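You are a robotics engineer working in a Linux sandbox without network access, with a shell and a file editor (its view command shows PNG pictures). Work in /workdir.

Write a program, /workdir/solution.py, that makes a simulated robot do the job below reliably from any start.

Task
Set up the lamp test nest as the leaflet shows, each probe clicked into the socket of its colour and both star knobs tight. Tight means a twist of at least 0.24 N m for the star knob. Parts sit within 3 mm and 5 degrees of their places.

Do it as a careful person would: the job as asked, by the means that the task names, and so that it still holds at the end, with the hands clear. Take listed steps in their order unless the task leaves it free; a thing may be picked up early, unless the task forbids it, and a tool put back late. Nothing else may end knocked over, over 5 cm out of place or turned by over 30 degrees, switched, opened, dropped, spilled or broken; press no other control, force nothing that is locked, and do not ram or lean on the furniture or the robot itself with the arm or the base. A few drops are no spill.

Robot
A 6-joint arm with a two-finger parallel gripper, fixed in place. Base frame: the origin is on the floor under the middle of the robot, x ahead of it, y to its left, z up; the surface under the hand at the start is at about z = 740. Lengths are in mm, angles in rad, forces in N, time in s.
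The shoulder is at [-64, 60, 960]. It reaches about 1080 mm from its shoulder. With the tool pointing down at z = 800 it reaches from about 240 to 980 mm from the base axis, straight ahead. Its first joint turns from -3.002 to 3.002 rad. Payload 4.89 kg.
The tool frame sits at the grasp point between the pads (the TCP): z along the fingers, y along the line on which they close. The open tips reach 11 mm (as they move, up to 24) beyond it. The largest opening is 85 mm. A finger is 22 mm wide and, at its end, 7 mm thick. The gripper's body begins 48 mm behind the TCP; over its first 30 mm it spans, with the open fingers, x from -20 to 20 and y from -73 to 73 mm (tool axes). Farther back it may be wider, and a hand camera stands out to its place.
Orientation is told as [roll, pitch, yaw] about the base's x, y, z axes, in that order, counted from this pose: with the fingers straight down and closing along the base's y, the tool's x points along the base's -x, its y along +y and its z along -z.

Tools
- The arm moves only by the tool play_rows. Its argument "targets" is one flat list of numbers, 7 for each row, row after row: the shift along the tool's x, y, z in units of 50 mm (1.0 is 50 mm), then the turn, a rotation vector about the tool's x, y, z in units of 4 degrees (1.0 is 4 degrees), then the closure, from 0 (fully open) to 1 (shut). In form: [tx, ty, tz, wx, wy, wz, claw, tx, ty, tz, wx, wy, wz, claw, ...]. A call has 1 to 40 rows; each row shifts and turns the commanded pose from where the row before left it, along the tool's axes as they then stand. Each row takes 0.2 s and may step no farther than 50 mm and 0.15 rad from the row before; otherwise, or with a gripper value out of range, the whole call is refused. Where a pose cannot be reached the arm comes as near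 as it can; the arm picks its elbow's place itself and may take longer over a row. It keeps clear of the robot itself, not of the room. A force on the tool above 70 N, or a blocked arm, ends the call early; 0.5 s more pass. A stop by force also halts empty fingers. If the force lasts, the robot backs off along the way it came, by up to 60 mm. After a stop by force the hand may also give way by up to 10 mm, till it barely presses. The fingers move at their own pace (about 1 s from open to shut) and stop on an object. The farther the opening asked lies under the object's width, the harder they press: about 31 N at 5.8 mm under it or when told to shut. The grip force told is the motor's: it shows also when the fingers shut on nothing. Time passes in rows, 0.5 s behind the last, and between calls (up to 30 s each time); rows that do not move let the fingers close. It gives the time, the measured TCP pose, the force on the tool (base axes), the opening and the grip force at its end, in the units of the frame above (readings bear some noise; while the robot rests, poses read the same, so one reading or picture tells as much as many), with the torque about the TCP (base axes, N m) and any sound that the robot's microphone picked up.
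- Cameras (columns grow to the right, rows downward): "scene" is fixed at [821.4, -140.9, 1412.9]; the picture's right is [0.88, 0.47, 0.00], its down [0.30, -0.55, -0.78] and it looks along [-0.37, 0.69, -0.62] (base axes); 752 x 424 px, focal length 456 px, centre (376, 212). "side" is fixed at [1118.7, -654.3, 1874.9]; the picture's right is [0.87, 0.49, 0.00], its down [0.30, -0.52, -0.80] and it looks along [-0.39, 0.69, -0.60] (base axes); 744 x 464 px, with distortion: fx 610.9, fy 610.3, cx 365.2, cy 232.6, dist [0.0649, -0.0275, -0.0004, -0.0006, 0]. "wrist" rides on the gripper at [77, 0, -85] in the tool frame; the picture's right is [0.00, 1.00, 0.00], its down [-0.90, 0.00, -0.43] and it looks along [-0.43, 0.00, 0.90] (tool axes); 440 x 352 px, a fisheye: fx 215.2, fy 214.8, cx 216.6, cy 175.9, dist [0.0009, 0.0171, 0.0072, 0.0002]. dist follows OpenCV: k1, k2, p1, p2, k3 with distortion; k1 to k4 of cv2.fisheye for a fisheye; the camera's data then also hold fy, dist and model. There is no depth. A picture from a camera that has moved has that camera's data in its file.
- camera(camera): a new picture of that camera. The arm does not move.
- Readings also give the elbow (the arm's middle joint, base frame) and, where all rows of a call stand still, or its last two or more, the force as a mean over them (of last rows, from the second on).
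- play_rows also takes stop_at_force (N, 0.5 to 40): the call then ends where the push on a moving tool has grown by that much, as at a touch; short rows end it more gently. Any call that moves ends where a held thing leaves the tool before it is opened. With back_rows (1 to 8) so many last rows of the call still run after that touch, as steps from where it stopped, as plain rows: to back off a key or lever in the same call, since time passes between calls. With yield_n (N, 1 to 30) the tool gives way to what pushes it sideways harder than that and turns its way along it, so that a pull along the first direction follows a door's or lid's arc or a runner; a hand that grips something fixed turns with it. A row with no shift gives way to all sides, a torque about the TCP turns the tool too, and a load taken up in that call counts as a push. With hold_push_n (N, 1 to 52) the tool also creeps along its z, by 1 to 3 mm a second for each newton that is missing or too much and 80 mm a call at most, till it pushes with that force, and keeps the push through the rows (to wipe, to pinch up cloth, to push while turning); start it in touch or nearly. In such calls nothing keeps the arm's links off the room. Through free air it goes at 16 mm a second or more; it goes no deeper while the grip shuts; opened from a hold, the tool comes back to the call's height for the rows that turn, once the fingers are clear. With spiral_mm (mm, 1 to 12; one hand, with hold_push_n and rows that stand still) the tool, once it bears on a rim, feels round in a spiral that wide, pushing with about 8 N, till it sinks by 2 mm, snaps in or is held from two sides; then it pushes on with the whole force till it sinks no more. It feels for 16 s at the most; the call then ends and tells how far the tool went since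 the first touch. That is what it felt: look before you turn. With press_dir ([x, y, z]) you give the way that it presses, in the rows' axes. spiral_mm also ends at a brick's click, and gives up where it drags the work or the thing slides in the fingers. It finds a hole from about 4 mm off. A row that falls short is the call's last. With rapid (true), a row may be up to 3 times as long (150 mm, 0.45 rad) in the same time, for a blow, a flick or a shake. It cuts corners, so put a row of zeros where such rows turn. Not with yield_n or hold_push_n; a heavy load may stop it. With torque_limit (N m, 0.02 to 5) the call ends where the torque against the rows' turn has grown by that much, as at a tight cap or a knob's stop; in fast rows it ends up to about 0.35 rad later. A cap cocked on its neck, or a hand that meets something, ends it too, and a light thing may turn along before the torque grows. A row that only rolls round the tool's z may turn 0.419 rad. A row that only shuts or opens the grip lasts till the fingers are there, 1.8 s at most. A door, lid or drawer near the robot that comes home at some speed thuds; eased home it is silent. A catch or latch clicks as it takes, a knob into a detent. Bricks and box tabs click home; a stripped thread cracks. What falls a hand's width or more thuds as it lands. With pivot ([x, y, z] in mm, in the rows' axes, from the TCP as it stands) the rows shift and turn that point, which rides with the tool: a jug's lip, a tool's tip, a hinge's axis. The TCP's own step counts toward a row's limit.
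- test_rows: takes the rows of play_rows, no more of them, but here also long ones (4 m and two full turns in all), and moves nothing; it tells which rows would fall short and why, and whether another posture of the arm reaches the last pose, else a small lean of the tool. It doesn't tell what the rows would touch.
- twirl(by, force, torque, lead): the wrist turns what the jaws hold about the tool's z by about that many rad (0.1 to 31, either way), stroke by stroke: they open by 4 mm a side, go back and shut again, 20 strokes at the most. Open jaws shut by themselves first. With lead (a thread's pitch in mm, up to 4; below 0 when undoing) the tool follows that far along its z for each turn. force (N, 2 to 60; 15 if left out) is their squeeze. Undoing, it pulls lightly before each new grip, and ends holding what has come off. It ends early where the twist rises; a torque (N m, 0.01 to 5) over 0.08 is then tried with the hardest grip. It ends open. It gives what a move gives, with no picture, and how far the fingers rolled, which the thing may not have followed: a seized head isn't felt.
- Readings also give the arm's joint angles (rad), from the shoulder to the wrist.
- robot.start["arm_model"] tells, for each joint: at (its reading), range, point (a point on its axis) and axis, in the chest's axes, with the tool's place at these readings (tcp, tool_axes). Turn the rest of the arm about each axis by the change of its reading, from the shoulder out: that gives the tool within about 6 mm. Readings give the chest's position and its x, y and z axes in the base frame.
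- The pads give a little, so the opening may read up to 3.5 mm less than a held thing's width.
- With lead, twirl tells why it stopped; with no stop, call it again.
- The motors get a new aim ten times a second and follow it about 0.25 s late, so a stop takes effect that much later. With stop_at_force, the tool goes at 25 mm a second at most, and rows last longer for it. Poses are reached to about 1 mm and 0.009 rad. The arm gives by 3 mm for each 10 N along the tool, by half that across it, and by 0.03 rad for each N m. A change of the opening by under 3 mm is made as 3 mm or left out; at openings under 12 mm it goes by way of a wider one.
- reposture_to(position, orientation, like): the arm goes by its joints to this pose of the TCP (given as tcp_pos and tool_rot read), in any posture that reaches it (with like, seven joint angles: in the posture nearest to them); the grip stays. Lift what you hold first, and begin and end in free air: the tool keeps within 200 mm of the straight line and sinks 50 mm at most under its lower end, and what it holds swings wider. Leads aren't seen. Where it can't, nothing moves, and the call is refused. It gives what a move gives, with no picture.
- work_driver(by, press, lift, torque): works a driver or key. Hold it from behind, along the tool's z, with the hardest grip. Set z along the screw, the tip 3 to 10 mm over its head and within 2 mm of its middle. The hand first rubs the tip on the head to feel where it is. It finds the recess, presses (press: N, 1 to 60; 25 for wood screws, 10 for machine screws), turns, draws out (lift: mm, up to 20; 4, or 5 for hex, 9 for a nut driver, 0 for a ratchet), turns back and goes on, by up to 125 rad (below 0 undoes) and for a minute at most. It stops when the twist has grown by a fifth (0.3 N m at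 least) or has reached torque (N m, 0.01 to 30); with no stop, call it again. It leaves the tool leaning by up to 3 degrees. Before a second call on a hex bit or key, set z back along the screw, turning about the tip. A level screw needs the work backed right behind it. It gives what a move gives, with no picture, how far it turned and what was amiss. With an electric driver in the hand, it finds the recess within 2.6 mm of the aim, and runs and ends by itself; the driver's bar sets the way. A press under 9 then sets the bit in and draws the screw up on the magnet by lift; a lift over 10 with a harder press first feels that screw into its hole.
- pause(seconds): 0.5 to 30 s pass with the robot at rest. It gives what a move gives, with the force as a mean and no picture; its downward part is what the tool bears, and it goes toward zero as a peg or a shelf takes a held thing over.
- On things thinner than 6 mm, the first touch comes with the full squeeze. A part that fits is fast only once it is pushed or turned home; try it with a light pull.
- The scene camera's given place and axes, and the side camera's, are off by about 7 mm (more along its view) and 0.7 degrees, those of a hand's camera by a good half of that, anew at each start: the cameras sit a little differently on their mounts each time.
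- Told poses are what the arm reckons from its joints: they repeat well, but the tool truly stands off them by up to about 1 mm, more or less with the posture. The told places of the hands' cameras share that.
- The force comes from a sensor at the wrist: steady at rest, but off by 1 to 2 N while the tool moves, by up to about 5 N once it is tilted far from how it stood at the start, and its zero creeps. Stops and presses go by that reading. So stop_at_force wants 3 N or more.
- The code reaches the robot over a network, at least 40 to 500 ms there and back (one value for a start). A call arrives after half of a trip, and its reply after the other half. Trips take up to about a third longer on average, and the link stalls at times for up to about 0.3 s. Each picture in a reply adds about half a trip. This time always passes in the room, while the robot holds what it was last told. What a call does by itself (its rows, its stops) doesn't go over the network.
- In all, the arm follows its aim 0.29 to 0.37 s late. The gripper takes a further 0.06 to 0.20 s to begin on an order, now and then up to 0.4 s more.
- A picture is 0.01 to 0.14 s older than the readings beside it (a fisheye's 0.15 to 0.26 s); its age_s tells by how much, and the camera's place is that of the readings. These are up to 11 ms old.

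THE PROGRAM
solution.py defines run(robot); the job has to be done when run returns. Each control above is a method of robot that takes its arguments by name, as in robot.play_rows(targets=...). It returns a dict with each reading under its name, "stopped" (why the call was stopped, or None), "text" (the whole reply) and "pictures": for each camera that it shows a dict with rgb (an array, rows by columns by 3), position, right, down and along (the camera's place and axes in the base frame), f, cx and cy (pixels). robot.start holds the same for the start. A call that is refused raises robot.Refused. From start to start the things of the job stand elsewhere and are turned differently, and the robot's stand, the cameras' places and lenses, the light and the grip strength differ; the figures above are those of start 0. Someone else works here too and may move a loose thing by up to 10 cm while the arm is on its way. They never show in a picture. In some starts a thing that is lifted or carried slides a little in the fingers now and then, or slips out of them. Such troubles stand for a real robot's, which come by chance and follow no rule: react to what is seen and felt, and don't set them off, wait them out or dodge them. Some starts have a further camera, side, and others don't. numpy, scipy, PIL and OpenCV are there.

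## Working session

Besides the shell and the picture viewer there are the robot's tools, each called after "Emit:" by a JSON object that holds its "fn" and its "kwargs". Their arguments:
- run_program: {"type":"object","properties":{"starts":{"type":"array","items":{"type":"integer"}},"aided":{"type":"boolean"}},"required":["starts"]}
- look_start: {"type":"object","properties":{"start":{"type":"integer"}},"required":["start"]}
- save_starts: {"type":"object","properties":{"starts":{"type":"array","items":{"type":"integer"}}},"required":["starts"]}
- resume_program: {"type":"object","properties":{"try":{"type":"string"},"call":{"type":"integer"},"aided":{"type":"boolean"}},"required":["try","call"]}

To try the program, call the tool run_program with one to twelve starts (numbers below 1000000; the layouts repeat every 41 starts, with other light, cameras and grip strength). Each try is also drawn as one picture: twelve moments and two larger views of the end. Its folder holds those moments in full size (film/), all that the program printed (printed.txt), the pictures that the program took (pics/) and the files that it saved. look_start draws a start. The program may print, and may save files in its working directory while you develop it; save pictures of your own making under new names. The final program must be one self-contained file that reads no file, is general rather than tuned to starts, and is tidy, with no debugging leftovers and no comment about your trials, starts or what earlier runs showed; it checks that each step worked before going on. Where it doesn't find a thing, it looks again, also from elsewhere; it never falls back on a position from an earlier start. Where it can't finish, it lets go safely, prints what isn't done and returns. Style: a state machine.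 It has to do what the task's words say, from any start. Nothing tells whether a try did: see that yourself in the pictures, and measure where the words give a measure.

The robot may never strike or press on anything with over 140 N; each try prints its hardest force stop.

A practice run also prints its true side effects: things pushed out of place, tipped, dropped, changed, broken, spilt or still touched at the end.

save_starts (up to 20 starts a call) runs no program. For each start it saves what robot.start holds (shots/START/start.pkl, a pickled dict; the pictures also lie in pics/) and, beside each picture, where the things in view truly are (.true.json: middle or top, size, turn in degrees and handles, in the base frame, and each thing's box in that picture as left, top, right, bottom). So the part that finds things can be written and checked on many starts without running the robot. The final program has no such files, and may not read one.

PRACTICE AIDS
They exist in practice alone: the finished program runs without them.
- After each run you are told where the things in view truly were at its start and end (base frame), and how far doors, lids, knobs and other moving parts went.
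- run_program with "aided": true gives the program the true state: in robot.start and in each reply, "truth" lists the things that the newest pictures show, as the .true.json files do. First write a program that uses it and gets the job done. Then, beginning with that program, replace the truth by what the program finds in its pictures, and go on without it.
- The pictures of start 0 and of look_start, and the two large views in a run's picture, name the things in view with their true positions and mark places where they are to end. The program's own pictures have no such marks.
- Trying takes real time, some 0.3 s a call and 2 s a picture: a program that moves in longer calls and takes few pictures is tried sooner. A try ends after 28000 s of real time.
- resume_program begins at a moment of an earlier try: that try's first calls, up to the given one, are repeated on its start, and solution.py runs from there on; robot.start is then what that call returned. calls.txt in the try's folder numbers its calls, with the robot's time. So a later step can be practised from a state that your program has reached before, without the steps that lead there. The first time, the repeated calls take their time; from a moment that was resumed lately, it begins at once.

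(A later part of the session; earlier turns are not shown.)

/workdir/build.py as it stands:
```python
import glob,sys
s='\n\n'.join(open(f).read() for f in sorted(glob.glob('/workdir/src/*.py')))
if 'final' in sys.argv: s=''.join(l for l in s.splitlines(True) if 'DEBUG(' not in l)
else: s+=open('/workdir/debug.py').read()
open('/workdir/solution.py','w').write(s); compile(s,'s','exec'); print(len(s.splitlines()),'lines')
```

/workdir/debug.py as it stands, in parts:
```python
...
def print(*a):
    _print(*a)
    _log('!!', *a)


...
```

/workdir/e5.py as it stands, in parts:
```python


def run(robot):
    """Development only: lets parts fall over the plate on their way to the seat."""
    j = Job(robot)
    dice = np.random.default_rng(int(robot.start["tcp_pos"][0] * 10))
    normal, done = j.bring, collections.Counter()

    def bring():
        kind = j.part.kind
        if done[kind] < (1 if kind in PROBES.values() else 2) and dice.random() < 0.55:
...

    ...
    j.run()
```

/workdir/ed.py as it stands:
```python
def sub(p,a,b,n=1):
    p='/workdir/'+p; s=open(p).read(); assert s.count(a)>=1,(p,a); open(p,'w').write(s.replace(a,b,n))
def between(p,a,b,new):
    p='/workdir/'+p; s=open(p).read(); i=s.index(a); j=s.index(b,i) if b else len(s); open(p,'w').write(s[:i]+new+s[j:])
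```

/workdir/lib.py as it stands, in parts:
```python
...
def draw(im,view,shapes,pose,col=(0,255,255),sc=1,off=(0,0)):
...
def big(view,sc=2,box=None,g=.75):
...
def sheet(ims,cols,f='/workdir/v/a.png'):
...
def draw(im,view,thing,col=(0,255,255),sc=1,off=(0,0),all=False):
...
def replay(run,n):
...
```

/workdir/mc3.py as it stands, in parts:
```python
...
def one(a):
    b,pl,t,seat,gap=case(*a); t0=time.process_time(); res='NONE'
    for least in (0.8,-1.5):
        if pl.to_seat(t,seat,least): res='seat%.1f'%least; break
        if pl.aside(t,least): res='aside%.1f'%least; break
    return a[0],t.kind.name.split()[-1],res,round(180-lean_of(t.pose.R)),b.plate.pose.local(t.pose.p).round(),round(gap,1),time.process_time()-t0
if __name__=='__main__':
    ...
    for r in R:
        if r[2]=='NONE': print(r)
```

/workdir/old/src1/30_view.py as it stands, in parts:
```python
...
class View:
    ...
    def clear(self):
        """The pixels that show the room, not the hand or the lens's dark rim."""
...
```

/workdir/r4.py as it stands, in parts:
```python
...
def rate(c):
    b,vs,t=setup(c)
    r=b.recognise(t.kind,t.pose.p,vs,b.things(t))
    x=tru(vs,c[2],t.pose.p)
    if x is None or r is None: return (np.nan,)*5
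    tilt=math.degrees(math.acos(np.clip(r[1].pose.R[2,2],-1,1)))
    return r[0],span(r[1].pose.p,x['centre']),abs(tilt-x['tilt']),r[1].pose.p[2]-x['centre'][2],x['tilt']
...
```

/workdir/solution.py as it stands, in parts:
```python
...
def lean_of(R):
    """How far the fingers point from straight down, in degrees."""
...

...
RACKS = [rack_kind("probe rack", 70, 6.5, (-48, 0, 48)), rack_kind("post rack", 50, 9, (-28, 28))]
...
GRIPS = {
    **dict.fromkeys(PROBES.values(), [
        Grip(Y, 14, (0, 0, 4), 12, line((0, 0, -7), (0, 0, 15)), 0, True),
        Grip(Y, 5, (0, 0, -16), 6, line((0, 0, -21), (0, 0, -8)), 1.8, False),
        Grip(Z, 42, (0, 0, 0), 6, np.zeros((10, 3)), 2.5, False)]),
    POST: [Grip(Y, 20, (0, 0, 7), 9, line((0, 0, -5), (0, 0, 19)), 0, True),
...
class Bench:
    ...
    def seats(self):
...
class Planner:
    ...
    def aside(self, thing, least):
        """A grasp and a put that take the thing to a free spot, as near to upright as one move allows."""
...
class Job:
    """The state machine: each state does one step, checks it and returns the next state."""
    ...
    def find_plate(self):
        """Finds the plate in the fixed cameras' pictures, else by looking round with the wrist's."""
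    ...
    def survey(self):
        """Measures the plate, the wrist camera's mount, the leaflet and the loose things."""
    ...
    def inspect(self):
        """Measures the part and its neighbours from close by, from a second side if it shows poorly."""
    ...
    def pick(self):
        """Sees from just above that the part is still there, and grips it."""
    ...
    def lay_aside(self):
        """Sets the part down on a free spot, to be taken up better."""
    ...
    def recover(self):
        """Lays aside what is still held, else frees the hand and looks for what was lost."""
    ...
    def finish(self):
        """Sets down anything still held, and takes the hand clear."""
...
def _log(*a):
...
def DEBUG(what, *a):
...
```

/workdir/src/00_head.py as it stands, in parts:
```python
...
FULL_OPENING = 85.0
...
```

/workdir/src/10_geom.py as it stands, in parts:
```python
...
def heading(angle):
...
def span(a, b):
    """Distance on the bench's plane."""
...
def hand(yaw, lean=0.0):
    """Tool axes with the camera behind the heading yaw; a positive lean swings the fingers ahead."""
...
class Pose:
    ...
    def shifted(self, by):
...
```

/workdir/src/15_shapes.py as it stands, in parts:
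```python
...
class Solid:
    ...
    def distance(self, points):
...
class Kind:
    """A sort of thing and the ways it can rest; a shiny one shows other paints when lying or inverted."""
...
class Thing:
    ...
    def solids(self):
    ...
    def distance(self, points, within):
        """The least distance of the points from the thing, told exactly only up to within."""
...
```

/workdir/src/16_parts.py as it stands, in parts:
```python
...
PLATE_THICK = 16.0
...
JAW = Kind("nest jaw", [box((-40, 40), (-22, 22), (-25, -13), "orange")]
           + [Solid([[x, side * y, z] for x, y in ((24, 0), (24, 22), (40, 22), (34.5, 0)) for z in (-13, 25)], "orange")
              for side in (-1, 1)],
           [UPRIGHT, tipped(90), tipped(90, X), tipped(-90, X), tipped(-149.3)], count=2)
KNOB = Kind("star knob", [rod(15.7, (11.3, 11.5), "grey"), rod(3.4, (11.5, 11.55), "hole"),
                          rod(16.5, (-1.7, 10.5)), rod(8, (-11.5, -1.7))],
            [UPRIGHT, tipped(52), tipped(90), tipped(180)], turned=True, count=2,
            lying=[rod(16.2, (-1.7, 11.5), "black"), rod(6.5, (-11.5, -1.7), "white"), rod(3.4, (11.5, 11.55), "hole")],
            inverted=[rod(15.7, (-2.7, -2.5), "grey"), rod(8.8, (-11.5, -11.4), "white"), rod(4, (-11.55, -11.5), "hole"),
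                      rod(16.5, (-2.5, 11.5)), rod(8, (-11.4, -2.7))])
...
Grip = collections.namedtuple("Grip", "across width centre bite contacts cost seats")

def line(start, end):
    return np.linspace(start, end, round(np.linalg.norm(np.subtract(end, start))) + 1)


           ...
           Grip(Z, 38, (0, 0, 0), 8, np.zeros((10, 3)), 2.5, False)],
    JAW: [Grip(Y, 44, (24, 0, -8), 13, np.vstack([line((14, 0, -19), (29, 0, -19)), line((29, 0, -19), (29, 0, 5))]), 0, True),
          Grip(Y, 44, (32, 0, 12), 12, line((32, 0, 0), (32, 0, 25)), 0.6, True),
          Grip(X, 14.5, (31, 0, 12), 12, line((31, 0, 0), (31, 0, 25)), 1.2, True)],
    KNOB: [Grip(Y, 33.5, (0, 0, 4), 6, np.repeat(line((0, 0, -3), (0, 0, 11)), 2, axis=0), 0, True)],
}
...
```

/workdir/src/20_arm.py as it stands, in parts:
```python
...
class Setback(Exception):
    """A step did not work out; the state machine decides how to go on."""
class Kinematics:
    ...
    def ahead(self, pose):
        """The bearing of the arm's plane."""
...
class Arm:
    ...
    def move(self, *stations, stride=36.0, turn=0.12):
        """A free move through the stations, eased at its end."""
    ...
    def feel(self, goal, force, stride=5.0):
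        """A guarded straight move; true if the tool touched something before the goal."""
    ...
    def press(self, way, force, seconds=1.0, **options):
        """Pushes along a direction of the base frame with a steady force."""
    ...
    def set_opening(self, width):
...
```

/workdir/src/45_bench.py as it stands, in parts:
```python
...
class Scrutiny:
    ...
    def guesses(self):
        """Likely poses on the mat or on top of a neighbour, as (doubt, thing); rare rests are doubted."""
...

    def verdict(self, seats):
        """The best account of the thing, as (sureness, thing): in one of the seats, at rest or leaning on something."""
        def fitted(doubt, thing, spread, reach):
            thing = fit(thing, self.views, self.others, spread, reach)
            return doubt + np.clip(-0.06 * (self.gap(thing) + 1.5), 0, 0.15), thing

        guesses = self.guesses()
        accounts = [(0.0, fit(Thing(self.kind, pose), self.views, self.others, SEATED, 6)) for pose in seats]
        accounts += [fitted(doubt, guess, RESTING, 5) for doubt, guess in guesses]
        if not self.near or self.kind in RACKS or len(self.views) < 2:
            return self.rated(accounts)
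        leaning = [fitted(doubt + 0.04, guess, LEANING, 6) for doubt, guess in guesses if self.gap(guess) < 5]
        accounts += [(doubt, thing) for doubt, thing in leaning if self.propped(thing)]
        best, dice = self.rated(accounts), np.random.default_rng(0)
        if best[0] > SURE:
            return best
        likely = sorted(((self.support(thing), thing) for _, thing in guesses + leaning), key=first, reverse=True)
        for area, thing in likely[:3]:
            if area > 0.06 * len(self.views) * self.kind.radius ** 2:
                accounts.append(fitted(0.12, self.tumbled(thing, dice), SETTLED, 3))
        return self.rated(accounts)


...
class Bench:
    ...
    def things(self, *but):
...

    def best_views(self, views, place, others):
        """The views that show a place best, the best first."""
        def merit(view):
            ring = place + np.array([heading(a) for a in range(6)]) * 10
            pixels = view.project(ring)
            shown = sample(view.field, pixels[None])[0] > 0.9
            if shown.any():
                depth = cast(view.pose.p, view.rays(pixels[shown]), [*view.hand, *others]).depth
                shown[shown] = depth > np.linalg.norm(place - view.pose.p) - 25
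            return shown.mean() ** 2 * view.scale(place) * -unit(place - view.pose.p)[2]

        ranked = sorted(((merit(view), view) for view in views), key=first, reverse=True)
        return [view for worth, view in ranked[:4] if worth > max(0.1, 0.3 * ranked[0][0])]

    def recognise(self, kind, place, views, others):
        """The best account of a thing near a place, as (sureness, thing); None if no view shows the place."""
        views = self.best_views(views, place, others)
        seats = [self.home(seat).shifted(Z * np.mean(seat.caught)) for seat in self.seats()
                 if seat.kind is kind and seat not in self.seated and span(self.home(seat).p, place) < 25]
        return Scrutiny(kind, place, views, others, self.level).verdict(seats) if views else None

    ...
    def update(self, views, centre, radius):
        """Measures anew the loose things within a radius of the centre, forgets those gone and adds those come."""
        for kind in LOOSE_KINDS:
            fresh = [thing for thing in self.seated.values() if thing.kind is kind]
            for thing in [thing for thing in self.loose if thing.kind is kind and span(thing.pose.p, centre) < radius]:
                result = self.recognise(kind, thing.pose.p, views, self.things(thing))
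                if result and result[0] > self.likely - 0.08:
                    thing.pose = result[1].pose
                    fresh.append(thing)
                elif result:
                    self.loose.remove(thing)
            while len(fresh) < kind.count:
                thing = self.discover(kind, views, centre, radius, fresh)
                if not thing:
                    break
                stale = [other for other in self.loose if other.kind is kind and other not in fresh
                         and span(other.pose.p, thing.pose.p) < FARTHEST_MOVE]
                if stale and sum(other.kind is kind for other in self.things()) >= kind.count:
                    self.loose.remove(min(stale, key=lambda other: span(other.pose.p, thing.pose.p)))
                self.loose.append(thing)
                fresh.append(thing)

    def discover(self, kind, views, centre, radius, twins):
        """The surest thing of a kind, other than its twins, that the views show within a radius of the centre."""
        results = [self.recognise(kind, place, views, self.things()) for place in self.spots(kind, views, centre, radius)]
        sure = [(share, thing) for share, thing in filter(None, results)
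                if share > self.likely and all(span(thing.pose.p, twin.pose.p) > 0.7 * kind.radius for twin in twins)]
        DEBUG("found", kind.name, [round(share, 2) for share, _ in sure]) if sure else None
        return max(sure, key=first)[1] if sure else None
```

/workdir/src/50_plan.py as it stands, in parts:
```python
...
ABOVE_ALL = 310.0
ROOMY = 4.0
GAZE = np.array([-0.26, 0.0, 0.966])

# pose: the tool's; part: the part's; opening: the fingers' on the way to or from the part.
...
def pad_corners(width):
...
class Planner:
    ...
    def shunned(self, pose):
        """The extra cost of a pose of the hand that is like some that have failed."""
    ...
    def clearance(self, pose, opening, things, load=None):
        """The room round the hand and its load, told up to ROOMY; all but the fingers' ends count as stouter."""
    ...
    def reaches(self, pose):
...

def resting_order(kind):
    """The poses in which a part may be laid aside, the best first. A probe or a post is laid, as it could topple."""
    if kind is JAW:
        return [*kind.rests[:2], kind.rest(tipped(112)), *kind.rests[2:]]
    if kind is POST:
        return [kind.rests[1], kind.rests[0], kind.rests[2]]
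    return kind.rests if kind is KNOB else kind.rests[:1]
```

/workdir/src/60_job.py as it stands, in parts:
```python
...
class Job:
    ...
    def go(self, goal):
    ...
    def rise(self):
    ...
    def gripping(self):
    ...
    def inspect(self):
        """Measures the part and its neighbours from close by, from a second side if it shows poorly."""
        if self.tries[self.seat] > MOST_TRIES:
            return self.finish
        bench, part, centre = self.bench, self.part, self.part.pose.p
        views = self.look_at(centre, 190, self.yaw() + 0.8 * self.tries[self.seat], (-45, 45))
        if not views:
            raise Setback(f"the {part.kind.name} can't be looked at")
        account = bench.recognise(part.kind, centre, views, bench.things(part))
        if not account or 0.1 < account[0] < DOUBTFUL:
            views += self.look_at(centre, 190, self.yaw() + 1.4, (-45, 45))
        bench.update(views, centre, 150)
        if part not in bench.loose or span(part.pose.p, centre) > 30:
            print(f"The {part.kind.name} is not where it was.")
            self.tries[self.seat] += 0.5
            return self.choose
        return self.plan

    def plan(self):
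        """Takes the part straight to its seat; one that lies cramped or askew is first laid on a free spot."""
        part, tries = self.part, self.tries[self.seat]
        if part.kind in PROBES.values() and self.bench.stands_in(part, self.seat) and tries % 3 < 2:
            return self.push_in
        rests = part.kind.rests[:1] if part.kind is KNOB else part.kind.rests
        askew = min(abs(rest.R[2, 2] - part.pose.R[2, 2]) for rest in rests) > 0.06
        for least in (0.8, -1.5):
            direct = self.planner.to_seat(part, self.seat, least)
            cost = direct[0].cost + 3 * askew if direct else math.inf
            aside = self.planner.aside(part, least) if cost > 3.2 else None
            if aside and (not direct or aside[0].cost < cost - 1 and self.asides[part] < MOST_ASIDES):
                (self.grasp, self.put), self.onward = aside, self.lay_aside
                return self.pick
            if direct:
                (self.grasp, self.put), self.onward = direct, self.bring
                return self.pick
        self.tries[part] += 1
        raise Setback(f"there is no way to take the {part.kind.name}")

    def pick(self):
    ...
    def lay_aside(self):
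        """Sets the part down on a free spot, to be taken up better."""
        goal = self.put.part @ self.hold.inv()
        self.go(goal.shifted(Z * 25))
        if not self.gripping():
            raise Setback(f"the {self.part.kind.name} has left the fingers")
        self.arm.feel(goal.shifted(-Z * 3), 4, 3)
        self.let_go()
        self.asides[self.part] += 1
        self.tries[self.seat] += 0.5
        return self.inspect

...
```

```bash
cd /workdir && export OMP_NUM_THREADS=1 OPENBLAS_NUM_THREADS=1 && time timeout 570 python3 mc3.py mat 320
```

```text
[(('jaw', 'NONE'), 10), (('jaw', 'aside-1.5'), 2), (('jaw', 'aside0.8'), 21), (('jaw', 'seat0.8'), 47), (('knob', 'NONE'), 4), (('knob', 'aside-1.5'), 2), (('knob', 'aside0.8'), 53), (('knob', 'seat0.8'), 21), (('post', 'NONE'), 3), (('post', 'aside-1.5'), 2), (('post', 'aside0.8'), 37), (('post', 'seat0.8'), 38), (('probe', 'NONE'), 4), (('probe', 'aside0.8'), 35), (('probe', 'seat-1.5'), 1), (('probe', 'seat0.8'), 40)]
cpu [ 0.85  2.27 10.12]
(13, 'knob', 'NONE', 52, array([-281.,  282.,   -2.]), np.float64(2.8), 7.703548748)
(49, 'probe', 'NONE', 90, array([182., 298.,  -9.]), np.float64(5.9), 2.2791196290000038)
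(57, 'jaw', 'NONE', 90, array([100., 168.,   6.]), np.float64(9.6), 0.6616364690000012)
(61, 'knob', 'NONE', 52, array([192., 285.,  -2.]), np.float64(11.3), 8.223162768000002)
(67, 'probe', 'NONE', 90, array([-213.,  270.,   -9.]), np.float64(10.9), 2.136358308999995)
(105, 'jaw', 'NONE', 0, array([213., 285.,   9.]), np.float64(6.4), 1.940568718999998)
(123, 'jaw', 'NONE', 90, array([275., 242.,   6.]), np.float64(7.5), 0.6602468899999963)
(125, 'knob', 'NONE', 180, array([189., 245.,  -4.]), np.float64(3.5), 2.5955082990000022)
(142, 'knob', 'NONE', 0, array([ 98., 283.,  -5.]), np.float64(3.1), 4.873698558000001)
(153, 'jaw', 'NONE', 149, array([-268.,  154.,   -7.]), np.float64(1.5), 0.8181737600000076)
(154, 'jaw', 'NONE', 90, array([103., 233.,  24.]), np.float64(5.4), 0.8524378400000074)
(162, 'probe', 'NONE', 90, array([ 96., 220.,  -9.]), np.float64(9.2), 2.4731984990000058)
(164, 'post', 'NONE', 0, array([-229.,  242.,    3.]), np.float64(1.9), 3.8162116889999993)
(165, 'post', 'NONE', 90, array([197., 242.,  -6.]), np.float64(7.3), 7.509651418000004)
(168, 'jaw', 'NONE', 149, array([240., 257.,  -7.]), np.float64(3.8), 0.5792205700000039)
(199, 'post', 'NONE', 90, array([-206.,  228.,   -6.]), np.float64(3.0), 6.184097537999989)
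(232, 'jaw', 'NONE', 0, array([-244.,  239.,    9.]), np.float64(0.9), 1.1891582499999913)
(251, 'jaw', 'NONE', 149, array([-241.,  278.,   -7.]), np.float64(10.7), 0.6122828500000139)
(273, 'probe', 'NONE', 90, array([-271.,  240.,   -9.]), np.float64(8.4), 2.4002516889999868)
(281, 'jaw', 'NONE', 0, array([-298.,  250.,    9.]), np.float64(1.7), 1.6332697990000042)
(298, 'jaw', 'NONE', 90, array([-292.,    5.,   24.]), np.float64(5.4), 0.8991593599999987)
real	3m18.328s
user	6m21.575s
sys	0m0.288s
```

```bash
cd /workdir && export OMP_NUM_THREADS=1 OPENBLAS_NUM_THREADS=1 && python3 - <<'E'
from ed import sub,between
between('src/16_parts.py','    JAW: [Grip(Y, 44, (24','    KNOB: [Grip','''    JAW: [Grip(Y, 44, (24, 0, -8), 13, line((14, 0, -19), (29, 0, -19), (29, 0, 5)), 0, True),
          Grip(Y, 44, (32, 0, 12), 12, line((32, 0, 0), (32, 0, 25)), 0.6, True),
          Grip(X, 14.5, (31, 0, 12), 12, line((31, 0, 0), (31, 0, 25)), 1.2, True),
          Grip(Y, 44, (-28, 0, -19), 8, line((-40, 0, -19), (-16, 0, -19)), 2.5, False),
          Grip(Z, 12, (-24, 0, -19), 2, line((-40, 0, -19), (-24, 0, -19), (-24, 22, -19), (-24, -22, -19)), 2.5, False)],
''')
between('src/16_parts.py','def line(','GRIPS =','''def line(*stations):
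    return np.vstack([np.linspace(a, b, round(math.dist(a, b)) + 1) for a, b in zip(stations, stations[1:])])


''')
sub('src/50_plan.py','''

def resting_order(kind):''','''
    def drag(self, thing):
        """A stroke of the shut fingertips that drags the thing by its top toward more room, as (from, to)."""
        bench, skin = self.bench, thing.pose(thing.kind.skin)
        others = hindrances = bench.things(thing)
        if skin[:, 2].min() > bench.level + PLATE_THICK - 3:
            fittings = Thing(Kind("fittings", bench.plate.kind.solids[2:]), bench.plate.pose)
            hindrances = [fittings, *bench.things(thing, bench.plate)]
        ways = []
        for way in (heading(angle) * DRAG for angle in np.radians(np.arange(0, 360, 20))):
            gaps = [min(other.distance(skin + way * t, DRAG) for other in hindrances) for t in (0, 0.2, 0.5, 1)]
            if min(gaps) > -3.5:
                ways.append((sum(gaps) - span(thing.pose.p + way, bench.plate.pose([0, -150, 0])) / 10, way))
        top = skin[skin[:, 2] > skin[:, 2].max() - 1].mean(0)
        for (_, way), lean, yaw in itertools.product(sorted(ways, key=first, reverse=True)[:4], (0, 25, 45), range(0, 360, 30)):
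            R = hand(math.radians(yaw) + self.kin.ahead(thing.pose), math.radians(lean))
            tips = pad_corners(0) @ R.T
            start = Pose(top - tips[tips[:, 2] < tips[:, 2].min() + 0.5].mean(0), R)
            stroke = [start.shifted(way * t) for t in (0, 0.5, 1)]
            if not self.shunned(start) and all(self.clearance(pose, 0, others) > 1.5 and self.reaches(pose) for pose in stroke):
                return stroke[0], stroke[-1]
        return None


def resting_order(kind):''')
sub('src/50_plan.py','ROOMY = 4.0\n','ROOMY = 4.0\nDRAG = 30.0\n')
sub('src/60_job.py','''        self.tries[part] += 1
        raise Setback(f"there is no way to take the {part.kind.name}")
''','''        print(f"There is no room to grip the {part.kind.name}.")
        self.tries.update([part, self.seat])
        return self.dislodge if self.tries[part] > 1 else self.choose

    def dislodge(self):
        """Drags a part that can't be gripped a little way, with the shut fingertips resting on it."""
        arm, stroke = self.arm, self.planner.drag(self.part)
        if not stroke:
            return self.choose
        start, end = stroke
        self.planner.failed.append(start)
        arm.set_opening(0)
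        self.go(start.shifted(Z * 15))
        if arm.feel(start.shifted(-Z * 4), 3, 2):
            arm.press(-Z, 4)
            arm.feel(arm.aim.shifted(end.p - start.p - Z), 10)
        arm.move(arm.aim.shifted(Z * 20), stride=7)
        arm.set_opening(FULL_OPENING / 2)
        self.rise()
        return self.inspect
''')
E
python3 build.py; sed -i "s/    return a\[0\],t.kind.name.split/    if res=='NONE' and pl.drag(t): res='drag'\n    return a[0],t.kind.name.split/" mc3.py; sed -i "s/if r\[2\]=='NONE'/if r[2] in ('NONE','drag')/" mc3.py
cat > q2.py <<'E'
from mc3 import *
if __name__=='__main__':
    A=[(s,'plate') for s in (57,88,138,152,153,254,284,313)]+[(s,'mat') for s in (13,49,57,61,67,105,123,125,142,153,154,162,164,165,168,199,232,251,273,281,298)]
    with Pool(2) as p:
        for r in p.map(one,A,1): print(r)
E
time python3 q2.py
```

```text
1908 lines
(57, 'jaw', 'aside0.8', 90, array([-87.,  45.,  22.]), np.float64(6.5), 0.48929931000000004)
(88, 'jaw', 'aside0.8', 90, array([ 93., -32.,  40.]), np.float64(6.6), 0.35962424)
(138, 'jaw', 'aside0.8', 90, array([84., 35., 22.]), np.float64(2.5), 0.50942848)
(152, 'jaw', 'aside0.8', 90, array([131.,  17.,  22.]), np.float64(3.9), 0.39377207000000003)
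(153, 'jaw', 'aside0.8', 90, array([-40.,  38.,  22.]), np.float64(1.1), 0.43985653999999996)
(254, 'knob', 'drag', 52, array([ 82., -36.,  14.]), np.float64(0.1), 21.630089774)
(284, 'knob', 'drag', 90, array([52.,  5., 16.]), np.float64(4.7), 22.252630914)
(313, 'jaw', 'aside0.8', 90, array([ 90., -30.,  40.]), np.float64(5.9), 0.2702580899999987)
(13, 'knob', 'NONE', 52, array([-281.,  282.,   -2.]), np.float64(2.8), 7.712575818000001)
(49, 'probe', 'NONE', 90, array([182., 298.,  -9.]), np.float64(5.9), 2.550747459)
(57, 'jaw', 'aside0.8', 90, array([100., 168.,   6.]), np.float64(9.6), 0.2774660899999972)
(61, 'knob', 'NONE', 52, array([192., 285.,  -2.]), np.float64(11.3), 9.331247586999996)
(67, 'probe', 'NONE', 90, array([-213.,  270.,   -9.]), np.float64(10.9), 2.593932599000002)
(105, 'jaw', 'NONE', 0, array([213., 285.,   9.]), np.float64(6.4), 2.7071744089999967)
(123, 'jaw', 'aside0.8', 90, array([275., 242.,   6.]), np.float64(7.5), 0.36036915999999763)
(125, 'knob', 'drag', 180, array([189., 245.,  -4.]), np.float64(3.5), 3.2582329590000043)
(142, 'knob', 'NONE', 0, array([ 98., 283.,  -5.]), np.float64(3.1), 5.6868555180000016)
(153, 'jaw', 'aside0.8', 149, array([-268.,  154.,   -7.]), np.float64(1.5), 0.5241075499999965)
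(154, 'jaw', 'drag', 90, array([103., 233.,  24.]), np.float64(5.4), 2.038158808999995)
(162, 'probe', 'drag', 90, array([ 96., 220.,  -9.]), np.float64(9.2), 2.839240629999999)
(164, 'post', 'NONE', 0, array([-229.,  242.,    3.]), np.float64(1.9), 4.312067689000003)
(165, 'post', 'drag', 90, array([197., 242.,  -6.]), np.float64(7.3), 8.606293977)
(168, 'jaw', 'drag', 149, array([240., 257.,  -7.]), np.float64(3.8), 1.0718814600000002)
(199, 'post', 'NONE', 90, array([-206.,  228.,   -6.]), np.float64(3.0), 6.960333758000004)
(232, 'jaw', 'drag', 0, array([-244.,  239.,    9.]), np.float64(0.9), 1.5668290600000034)
(251, 'jaw', 'drag', 149, array([-241.,  278.,   -7.]), np.float64(10.7), 1.0968942399999975)
(273, 'probe', 'NONE', 90, array([-271.,  240.,   -9.]), np.float64(8.4), 2.5715009290000026)
(281, 'jaw', 'drag', 0, array([-298.,  250.,    9.]), np.float64(1.7), 1.9918300990000049)
(298, 'jaw', 'aside0.8', 90, array([-292.,    5.,   24.]), np.float64(5.4), 0.2856816199999983)
real	1m1.261s
user	1m57.520s
sys	0m0.288s
```

```bash
cd /workdir && cat > e6.py <<'E'


def run(robot):
    """Development only: drags each part, and tries the jaw's spare grips."""
    global resting_order
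    j = Job(robot); j.find_plate(); j.survey()
    for part in [t for t in j.bench.loose if t.kind not in RACKS]:
        j.part = part; j.seat = next(s for s in j.bench.seats() if s.kind is part.kind)
        try:
            j.tries.clear()
            if j.inspect() != j.plan: continue
            before = part.pose; stroke = j.planner.drag(part)
            if not stroke: _log('!! no stroke', part.kind.name); continue
            j.dislodge(); r = j.inspect()
            _log('!! dragged', part.kind.name, 'asked', stroke[1].p - stroke[0].p, 'went', part.pose.p - before.p, 'tilt', round(before.R[2, 2], 1), round(part.pose.R[2, 2], 1), r.__name__, 'lean', round(lean_of(stroke[0].R)))
        except Setback as e:
            _log('!! trouble', e); j.recover()
    grips, normal = GRIPS[JAW], resting_order
    for part, rest in zip([t for t in j.bench.loose if t.kind is JAW], (JAW.rests[1], JAW.rests[2])):
        j.part = part; j.seat = next(s for s in j.bench.seats() if s.kind is JAW)
        try:
            for rests, some in (([rest], grips), (normal(JAW), grips[4:]), (normal(JAW), grips[3:4])):
                j.tries.clear()
                if j.inspect() != j.plan: break
                resting_order, GRIPS[JAW] = (lambda k: rests), some
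                pair = j.planner.aside(j.part, 0.8)
                resting_order, GRIPS[JAW] = normal, grips
                if not pair: _log('!! no pair'); continue
                (j.grasp, j.put), j.onward = pair, j.lay_aside
                DEBUG('state', 'pick', j)
                j.pick(); j.lay_aside(); meant = part.pose; j.inspect()
                _log('!! laid', j.grasp.grip.width, 'off', part.pose.p - meant.p, round(meant.R[2, 2], 2), round(part.pose.R[2, 2], 2))
        except Setback as e:
            _log('!! trouble', e); j.recover()
    j.finish()
E
python3 build.py && cat e6.py >> solution.py
```

```text
1908 lines
```

Emit:
{"fn": "run_program", "kwargs": {"starts": [1118,1119,1120], "aided": true}}

```text
start 1118: the program ran to its end; ended at 559 s after 256 calls; force stops 0; side effects: none; picture: runs/025_start1118/film.png
truly, at the start (base frame, mm): rest post middle [485.0, 376.0, 759.0], turned -154.0 degrees; nest jaw middle [937.0, 69.0, 765.0], turned 143.0 degrees; rest post middle [376.0, 625.0, 759.0], turned -52.0 degrees; nest jaw middle [555.0, 287.0, 765.0], turned 43.0 degrees; blue test probe middle [514.0, 337.0, 747.0], turned -144.0 degrees; yellow test probe middle [508.0, 624.0, 747.0], turned 100.0 degrees; green test probe middle [482.0, 565.0, 747.0], turned 36.0 degrees; star knob middle [874.0, 194.0, 751.0], turned -126.0 degrees; star knob middle [771.0, 75.0, 751.0], turned -122.0 degrees
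truly, at the end (base frame, mm): rest post middle [465.0, 361.0, 750.0], turned 129.0 degrees; nest jaw middle [615.0, 64.0, 765.0], turned 0.0 degrees; rest post middle [400.0, 633.0, 750.0], turned -71.0 degrees; nest jaw middle [528.0, 206.0, 765.0], turned -180.0 degrees; blue test probe middle [515.0, 336.0, 747.0], turned -54.0 degrees; yellow test probe middle [517.0, 625.0, 747.0], turned 10.0 degrees; green test probe middle [481.0, 566.0, 747.0], turned 126.0 degrees; star knob middle [862.0, 196.0, 754.0], turned -120.0 degrees; star knob middle [764.0, 85.0, 754.0], turned -128.0 degrees; probe rack middle [427.0, 588.0, 752.0], turned -44.0 degrees; leaflet middle [732.0, 662.0, 873.0], turned -41.0 degrees

start 1119: the program ran to its end; ended at 597 s after 260 calls; force stops 0; side effects: none; picture: runs/025_start1119/film.png
truly, at the start (base frame, mm): rest post middle [588.0, 679.0, 759.0], turned 74.0 degrees; nest jaw middle [819.0, 363.0, 765.0], turned 110.0 degrees; rest post middle [441.0, 557.0, 759.0], turned -134.0 degrees; nest jaw middle [885.0, 434.0, 765.0], turned 164.0 degrees; blue test probe middle [441.0, 690.0, 747.0], turned -51.0 degrees; yellow test probe middle [705.0, 578.0, 747.0], turned 79.0 degrees; green test probe middle [403.0, 658.0, 747.0], turned -159.0 degrees; star knob middle [845.0, 226.0, 751.0], turned 2.0 degrees; star knob middle [837.0, 146.0, 751.0], turned -146.0 degrees
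truly, at the end (base frame, mm): rest post middle [613.0, 679.0, 750.0], turned 90.0 degrees; nest jaw middle [526.0, 275.0, 795.0], turned -150.0 degrees; rest post middle [428.0, 536.0, 750.0], turned 149.0 degrees; nest jaw middle [536.0, 282.0, 765.0], turned 30.0 degrees; blue test probe middle [441.0, 690.0, 747.0], turned -51.0 degrees; yellow test probe middle [720.0, 574.0, 747.0], turned -15.0 degrees; green test probe middle [391.0, 653.0, 747.0], turned 25.0 degrees; star knob middle [834.0, 231.0, 754.0], turned 11.0 degrees; star knob middle [827.0, 153.0, 754.0], turned -142.0 degrees; probe rack middle [493.0, 681.0, 752.0], turned -49.0 degrees
The nest jaw is not where it was.

start 1120: the program ran to its end; ended at 591 s after 286 calls; force stops 0; side effects: none; picture: runs/025_start1120/film.png
truly, at the start (base frame, mm): rest post middle [286.0, 699.0, 759.0], turned 142.0 degrees; nest jaw middle [474.0, 298.0, 765.0], turned 41.0 degrees; rest post middle [409.0, 722.0, 759.0], turned -64.0 degrees; nest jaw middle [797.0, 114.0, 765.0], turned 28.0 degrees; blue test probe middle [537.0, 639.0, 747.0], turned 94.0 degrees; yellow test probe middle [278.0, 502.0, 747.0], turned -49.0 degrees; green test probe middle [624.0, 481.0, 747.0], turned 170.0 degrees; star knob middle [725.0, 190.0, 751.0], turned 24.0 degrees; star knob middle [726.0, 298.0, 751.0], turned -16.0 degrees; probe rack middle [347.0, 541.0, 752.0], turned -83.0 degrees; post rack middle [343.0, 675.0, 752.0], turned -45.0 degrees
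truly, at the end (base frame, mm): rest post middle [262.0, 689.0, 750.0], turned 113.0 degrees; nest jaw middle [523.0, 211.0, 765.0], turned 0.0 degrees; rest post middle [434.0, 730.0, 750.0], turned -72.0 degrees; nest jaw middle [609.0, 71.0, 765.0], turned 0.0 degrees; blue test probe middle [538.0, 639.0, 747.0], turned 176.0 degrees; yellow test probe middle [267.0, 492.0, 747.0], turned -139.0 degrees; green test probe middle [624.0, 482.0, 747.0], turned 80.0 degrees; star knob middle [713.0, 195.0, 754.0], turned 36.0 degrees; star knob middle [726.0, 298.0, 751.0], turned -16.0 degrees; probe rack middle [347.0, 541.0, 752.0], turned -83.0 degrees
```

```bash
cd /workdir && for s in 1118 1119 1120; do echo == $s; grep '!!' runs/025_start$s/log.txt | cut -c1-170; done; grep -n DISLODGE -A6 runs/025_start1118/log.txt | grep -v rated | cut -c1-170 | head -60
```

```text
== 1118
!! dragged nest jaw asked [-28.2  10.3   0. ] went [ 1.5  0.3 -0. ] tilt 1.0 1.0 plan lean 0
!! dragged nest jaw asked [-23.  -19.3   0. ] went [-0.6 -0.   0.3] tilt 1.0 1.0 plan lean 0
!! dragged star knob asked [-23.   19.3   0. ] went [-6.4  9.4  2.3] tilt 1.0 0.6 plan lean 0
!! dragged star knob asked [-28.2  10.3   0. ] went [-11.4   2.8   2.1] tilt 1.0 0.6 plan lean 0
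!! dragged rest post asked [-23.  -19.3   0. ] went [-19.3 -14.4  -6.8] tilt 1.0 -0.0 plan lean 0
!! dragged rest post asked [28.2 10.3  0. ] went [23.3  8.3 -8.8] tilt 1.0 -0.0 plan lean 0
!! dragged blue probe asked [-23.  -19.3   0. ] went [ 0.6 -1.8 -0. ] tilt 0.0 0.0 plan lean 0
!! dragged yellow probe asked [28.2 10.3  0. ] went [8.8 2.1 0. ] tilt 0.0 0.0 plan lean 0
!! dragged green probe asked [-23.  -19.3   0. ] went [-0.7  0.7  0.1] tilt 0.0 -0.0 plan lean 0
!! no pair
!! no pair
!! laid 44 off [-0.5  0.6 -0.1] 1.0 1.0
!! laid 14.5 off [ 1.   0.7 -1. ] 0.0 0.0
!! laid 12 off [-0.3  0.2  2. ] -0.0 0.0
!! laid 44 off [-2.1  0.5 -1.9] 1.0 1.0
== 1119
!! dragged nest jaw asked [30.  0.  0.] went [ 0.2 -0.2 -0. ] tilt 1.0 1.0 plan lean 25
!! dragged nest jaw asked [ 15. -26.   0.] went [0.4 0.1 0.1] tilt 1.0 1.0 plan lean 0
!! dragged star knob asked [-23.   19.3   0. ] went [-9.9  7.5  2.1] tilt 1.0 0.6 plan lean 0
!! dragged star knob asked [-28.2  10.3   0. ] went [-10.4   4.3   2.2] tilt 1.0 0.6 plan lean 0
!! dragged rest post asked [-15. -26.   0.] went [-13.4 -21.2  -6.6] tilt 1.0 0.1 plan lean 0
!! dragged rest post asked [30.  0.  0.] went [24.1 -1.  -8.8] tilt 1.0 -0.0 plan lean 0
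!! dragged blue probe asked [15. 26.  0.] went [-0.2  0.4  0.1] tilt 0.0 0.0 plan lean 0
!! dragged yellow probe asked [ 28.2 -10.3   0. ] went [16.3 -2.9  0. ] tilt 0.0 0.0 plan lean 0
!! dragged green probe asked [-23.  -19.3   0. ] went [-12.8  -5.5   0.1] tilt -0.0 -0.0 plan lean 0
!! no pair
!! no pair
!! laid 44 off [-0.9  0.   0.2] 1.0 1.0
!! laid 14.5 off [ 1.3  0.6 -0. ] 0.0 -0.0
!! laid 12 off [-0.3  0.8  2. ] 0.0 0.0
!! The nest jaw is not where it was.
!! laid 44 off [0. 0. 0.] 1.0 1.0
== 1120
!! dragged nest jaw asked [-23.   19.3   0. ] went [ 1.  -0.   0.2] tilt 1.0 1.0 plan lean 0
!! dragged nest jaw asked [-15.  26.   0.] went [-0.4  0.4  0.1] tilt 1.0 1.0 plan lean 0
!! dragged star knob asked [ 15. -26.   0.] went [-0.1  0.3  0.2] tilt 1.0 1.0 plan lean 0
!! dragged star knob asked [-28.2  10.3   0. ] went [-11.9   4.5   2.1] tilt 1.0 0.6 plan lean 0
!! dragged rest post asked [-28.2 -10.3   0. ] went [-23.   -9.   -8.8] tilt 1.0 -0.0 plan lean 0
!! dragged rest post asked [28.2 10.3  0. ] went [24.   7.5 -8.8] tilt 1.0 -0.0 plan lean 0
!! dragged blue probe asked [ -5.2 -29.5   0. ] went [ 0.2  0.2 -0. ] tilt 0.0 0.0 plan lean 0
!! dragged yellow probe asked [-23.  -19.3   0. ] went [-11.3 -10.2   0.1] tilt -0.0 0.0 plan lean 0
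!! dragged green probe asked [23.  19.3  0. ] went [-0.   1.3 -0.2] tilt -0.0 -0.0 plan lean 0
!! laid 44 off [ 0.8  0.3 -1.1] 0.0 0.0
!! laid 12 off [ 0.3 -0.3 -0.3] 0.0 -0.0
!! laid 44 off [ 0.1  0.3 -0.2] 1.0 1.0
!! laid 14.5 off [0.8 0.6 0.1] 0.0 -0.0
!! laid 12 off [ 0.8 -0.6 -0.2] 0.0 -0.0
!! laid 44 off [-0.1  0.7 -1.5] 1.0 1.0
```

```bash
cd /workdir && export OMP_NUM_THREADS=1 OPENBLAS_NUM_THREADS=1 && tail -62 runs/025_start1119/log.txt | grep -v "rack\|probe\|knob\|rest post" | cut -c1-200
```

```text
      rated #51 nest jaw [(0.9, 1.0), (0.34, -0.86), (0.34, -0.86), (0.32, 1.0)]
      rated #51 nest jaw [(0.9, 1.0), (0.34, -0.86), (0.34, -0.86), (0.32, 1.0)]
      rated #51 nest jaw [(0.72, 1.0), (0.13, -0.0), (0.12, -0.86), (0.08, 0.01)]
!! no pair
      rated #53 nest jaw [(0.9, 1.0), (0.35, -0.86), (0.32, 1.0), (0.12, -0.86)]
      rated #53 nest jaw [(0.9, 1.0), (0.35, -0.86), (0.32, 1.0), (0.12, -0.86)]
      rated #53 nest jaw [(0.72, 1.0), (0.13, -0.0), (0.11, -0.86), (0.06, 0.01)]
PICK nest jaw t=414 cpu=102 wall=314 at [884.9 434.2 764.8] tilt 0 | grasp c4.4 lean 24 o58 w44 | put c0.4 lean 24 o58 lay_aside
   fit pick nest jaw #54 d=[-1.4  0.6 -0.1] rot=[0.  0.  0.1] agree 0.94 vis 0.58
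   truth pick nest jaw true-expected [-0.2  0.1  0.2] true-fit [-1.7  0.3  0.3] tilt 0 fit 0.3 exp 0.3 yaw 164.0 fit 164.5
     r 448.4 [518.3, 271.0, 766.3] F [-1.3, -0.8, 0.9] M [0.08, -0.2, 0.01] o 44.0 37.9 stopped in row 10: the force on the tool changed by as much as was ask {}
      rated #56 nest jaw [(0.86, 1.0), (0.36, 1.0), (0.34, -0.86), (0.33, -0.86)]
      rated #56 nest jaw [(0.86, 1.0), (0.36, 1.0), (0.34, -0.86), (0.33, -0.86)]
!! laid 44 off [-0.9  0.   0.2] 1.0 1.0
      rated #58 nest jaw [(0.8, 1.0), (0.31, 1.0), (0.24, 1.0), (0.23, -0.82)]
      rated #58 nest jaw [(0.8, 1.0), (0.31, 1.0), (0.24, 1.0), (0.23, -0.82)]
PICK nest jaw t=465 cpu=108 wall=346 at [818.9 363.4 764.9] tilt 0 | grasp c3.3 lean 35 o24 w14 | put c2.4 lean 55 o24 lay_aside
   fit pick nest jaw #59 d=[ 0.7  0.2 -0.2] rot=[-0.1  0.1 -0. ] agree 0.94 vis 0.61
   truth pick nest jaw true-expected [-0.1 -0.4  0.1] true-fit [-0.8 -0.4  0.2] tilt 0 fit 0.0 exp 0.1 yaw 110.0 fit 110.4
     r 489.7 [506.1, 426.2, 770.9] F [-3.1, -0.5, 1.2] M [0.03, -0.5, -0.04] o 14.8 38.0 stopped in row 10: the force on the tool changed by as much as was ask {}
      rated #61 nest jaw [(0.82, -0.0), (0.07, 0.01), (-0.05, 1.0), (-0.14, 1.0)]
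      rated #61 nest jaw [(0.93, 1.0), (0.44, -0.01), (0.44, -0.01), (0.34, 1.0)]
      rated #61 nest jaw [(0.82, -0.0), (0.07, 0.01), (-0.05, 1.0), (-0.14, 1.0)]
!! laid 14.5 off [ 1.3  0.6 -0. ] 0.0 -0.0
      rated #63 nest jaw [(0.85, -0.0), (0.07, 0.01), (-0.12, 1.0), (-0.21, 1.0)]
      rated #63 nest jaw [(0.94, 1.0), (0.44, -0.01), (0.35, 1.0), (0.21, -0.01)]
      rated #63 nest jaw [(0.85, -0.0), (0.07, 0.01), (-0.12, 1.0), (-0.21, 1.0)]
PICK nest jaw t=508 cpu=118 wall=378 at [481.9 395.8 761.7] tilt 90 | grasp c4.1 lean 45 o26 w12 | put c1.3 lean 45 o26 lay_aside
   fit pick nest jaw #64 d=[-0.6  1.8 -0.1] rot=[-0.1  0.1 -0.5] agree 0.68 vis 0.53
   truth pick nest jaw true-expected [-0.8  0.9  0.3] true-fit [-2.6  0.2  0.4] tilt 90 fit 90.1 exp 90.0 yaw 88.0 fit 87.7
      rated #66 nest jaw [(0.8, 0.0), (0.17, 1.0), (0.15, -0.86), (0.11, 1.0)]
      rated #66 nest jaw [(0.36, 1.0), (0.03, 1.0), (-0.04, 0.0), (-0.06, -0.0)]
      rated #66 nest jaw [(0.33, 1.0), (0.22, 1.0), (0.0, 1.0), (-0.06, 0.0)]
      rated #66 nest jaw [(0.8, 0.0), (0.17, 1.0), (0.15, -0.86), (0.11, 1.0)]
      rated #66 nest jaw [(0.39, 1.0), (0.07, 1.0), (-0.02, -0.0), (-0.06, -0.0)]
      rated #66 nest jaw [(0.39, 1.0), (0.27, 1.0), (0.06, 1.0), (-0.03, -0.0)]
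!! laid 12 off [-0.3  0.8  2. ] 0.0 0.0
      rated #68 nest jaw [(0.78, 0.0), (0.16, -0.86), (0.14, 1.0), (0.13, 1.0)]
      rated #68 nest jaw [(0.78, 0.0), (0.16, -0.86), (0.14, 1.0), (0.13, 1.0)]
      rated #68 nest jaw [(0.41, 1.0), (0.06, 1.0), (0.06, 1.0), (-0.02, 0.0)]
      rated #68 nest jaw [(0.33, 1.0), (0.12, 1.0), (-0.0, 1.0), (0.0, 1.0)]
PICK nest jaw t=551 cpu=125 wall=408 at [480.5 395.7 780. ] tilt 90 | grasp c5.9 lean 55 o58 w44 | put c0.8 lean 35 o58 lay_aside
   fit pick nest jaw #69 d=[-0.3 -0.5  0.1] rot=[-0.1  0.  -0.2] agree 0.91 vis 0.62
   truth pick nest jaw true-expected [-0.5  0.7 -0. ] true-fit [-0.8  0.2 -0.1] tilt 90 fit 89.9 exp 89.9 yaw 0.0 fit 70.6
     r 575.0 [572.1, 302.5, 797.6] F [-2.4, -1.2, 2.3] M [0.2, -0.24, 0.02] o 44.0 36.8 stopped in row 2: the force on the tool changed by as much as was aske {}
      rated #71 nest jaw [(0.38, 1.0), (0.23, 1.0), (0.22, -0.86), (0.18, -0.86)]
      rated #73 nest jaw [(0.29, -0.86), (0.23, 1.0), (0.22, -0.86), (0.16, 1.0)]
      rated #73 nest jaw [(0.3, -0.86), (0.29, 1.0), (0.24, 1.0), (0.19, -0.86)]
!! The nest jaw is not where it was.
!! laid 44 off [0. 0. 0.] 1.0 1.0
```

```bash
cd /workdir && export OMP_NUM_THREADS=1 OPENBLAS_NUM_THREADS=1 && cat > q1.py <<'E'
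from lib import *
run='025_start1119'
ims=[]
for n in (65,66,67,68):
    v,b,h=replay(run,n)
    im=big(v,1.3)
    for x in b.things(): draw(im,v,x,(0,255,255),1.3,(0,0),True)
    ims.append(im)
    print(n,[(t.pose.p,round(t.pose.R[2,2],1)) for t in b.loose if t.kind is JAW],[(x['centre'],x['tilt']) for x in v.truth if x['name']=='nest jaw'])
sheet(ims,2)
E
python3 q1.py
```

```text
65 [(array([536.77, 281.23, 764.8 ]), np.float64(1.0)), (array([480.75, 394.97, 777.89]), np.float64(0.0))] [([481.0, 395.0, 780.0], 90), ([536.0, 281.0, 765.0], 0)]
66 [(array([536.77, 281.23, 764.8 ]), np.float64(1.0)), (array([480.75, 394.97, 777.89]), np.float64(0.0))] [([481.0, 395.0, 780.0], 90), ([536.0, 281.0, 765.0], 0)]
67 [(array([480.45, 395.81, 779.92]), np.float64(0.0))] [([481.0, 395.0, 780.0], 90), ([536.0, 281.0, 765.0], 0)]
68 [(array([480.45, 395.81, 779.92]), np.float64(0.0))] [([481.0, 395.0, 780.0], 90), ([536.0, 281.0, 765.0], 0)]
```

View /workdir/v/a.png

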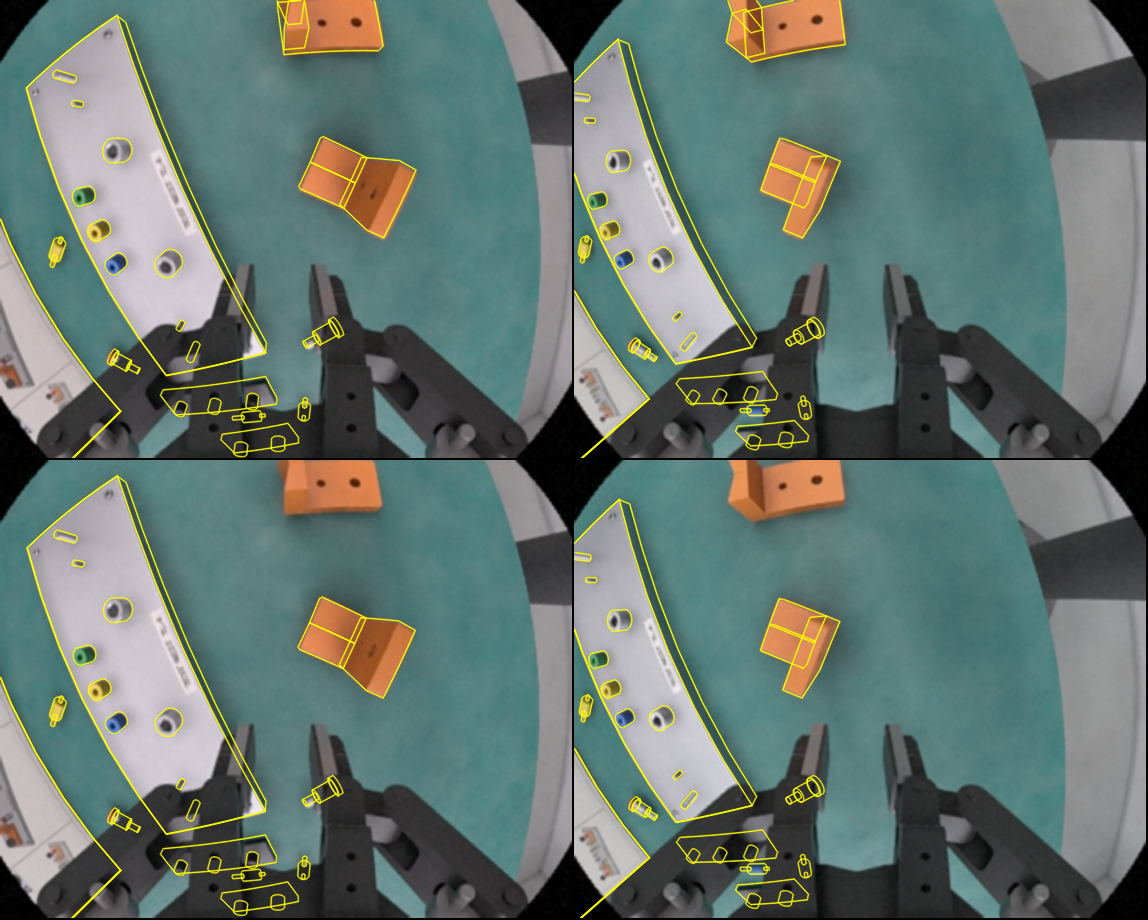

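```bash
cd /workdir && export OMP_NUM_THREADS=1 OPENBLAS_NUM_THREADS=1 && python3 - <<'E'
from ed import sub,between
sub('src/45_bench.py','''    def verdict(self, seats):
        """The best account of the thing, as (sureness, thing): in one of the seats, at rest or leaning on something."""''','''    def verdict(self, seats, known):
        """The best account, as (sureness, thing): as it was known, in a seat, at rest or leaning on something."""''')
sub('src/45_bench.py','''        guesses = self.guesses()
''','''        guesses = self.guesses()
        if known:
            guesses.append((0.02 + 0.08 * (abs(known.pose.R[2, 2] - self.kind.rests[0].R[2, 2]) > 0.1), known))
''')
sub('src/45_bench.py','def recognise(self, kind, place, views, others):','def recognise(self, kind, place, views, known=None):')
sub('src/45_bench.py','''        views = self.best_views(views, place, others)
''','''        others = self.things(known)
        views = self.best_views(views, place, others)
''')
sub('src/45_bench.py','.verdict(seats) if','.verdict(seats, known) if')
sub('src/45_bench.py','self.recognise(kind, thing.pose.p, views, self.things(thing))','self.recognise(kind, thing.pose.p, views, thing)')
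sub('src/45_bench.py','self.recognise(kind, place, views, self.things())','self.recognise(kind, place, views)')
sub('src/60_job.py','bench.recognise(part.kind, centre, views, bench.things(part))','bench.recognise(part.kind, centre, views, part)')
sub('src/45_bench.py','''    def best_views(''','''    def avoid(self, place):
        """Takes the mat round a place for occupied."""
        self.mat &= np.linalg.norm((self.chart.points - place)[:, :2], axis=1).reshape(self.mat.shape) > 80

    def best_views(''')
sub('src/60_job.py','''        self.go(goal.shifted(Z * 25))
        if not self.gripping():
            raise Setback(f"the {self.part.kind.name} has left the fingers")
''','''        self.go(goal.shifted(Z * 60))
        if self.arm.feel(goal.shifted(Z * 9), 5) and self.gripping():
            self.bench.avoid(self.put.part.p)
            raise Setback("something lies on the free spot")
        if not self.gripping():
            raise Setback(f"the {self.part.kind.name} has left the fingers")
''')
sub('src/50_plan.py','''    def drag(self, thing):
        """A stroke of the shut fingertips that drags the thing by its top toward more room, as (from, to)."""''','''    def drag(self, thing, attempt):
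        """A stroke of the shut fingertips over the thing's top that rolls or tips it toward more room, as (from, to)."""''')
sub('src/50_plan.py','''                ways.append((sum(gaps) - span(thing.pose.p + way, bench.plate.pose([0, -150, 0])) / 10, way))
        top = skin[skin[:, 2] > skin[:, 2].max() - 1].mean(0)
        for (_, way), lean, yaw in itertools.product(sorted(ways, key=first, reverse=True)[:4], (0, 25, 45), range(0, 360, 30)):
''','''                ways.append((sum(gaps) - abs(way @ thing.pose.R[:, 2]), way))
        ways = sorted(ways, key=first, reverse=True)[2 * attempt % max(len(ways), 1):]
        top = skin[skin[:, 2] > skin[:, 2].max() - 1].mean(0)
        for (_, way), lean, yaw in itertools.product(ways[:4], (0, 25, 45), range(0, 360, 30)):
''')
sub('src/50_plan.py','if not self.shunned(start) and all(','if all(')
sub('src/60_job.py','''        """Drags a part that can't be gripped a little way, with the shut fingertips resting on it."""
        arm, stroke = self.arm, self.planner.drag(self.part)''','''        """Rolls or tips a part that can't be gripped, with the shut fingertips resting lightly on it."""
        arm, stroke = self.arm, self.planner.drag(self.part, self.tries[self.part] - 2)''')
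sub('src/60_job.py','''        self.planner.failed.append(start)
''','')
E
python3 build.py; sed -i 's/pl.drag(t)/pl.drag(t,0)/' mc3.py; sed -i 's/b.recognise(t.kind,t.pose.p,vs,b.things(t))/b.recognise(t.kind,t.pose.p,vs,t)/' r4.py; cat > q1.py <<'E'
from lib import *
run='025_start1119'
v,b,h=replay(run,66); v0=replay(run,65)[0]
t=[t for t in b.loose if t.kind is JAW][0]
r=b.recognise(JAW,t.pose.p,[v0,v],t); print(r[0],r[1].pose.p)
E
python3 q1.py; cat e5.py >> solution.py
```

```text
1918 lines
0.35558450342821246 [536.04 281.37 764.67]
```

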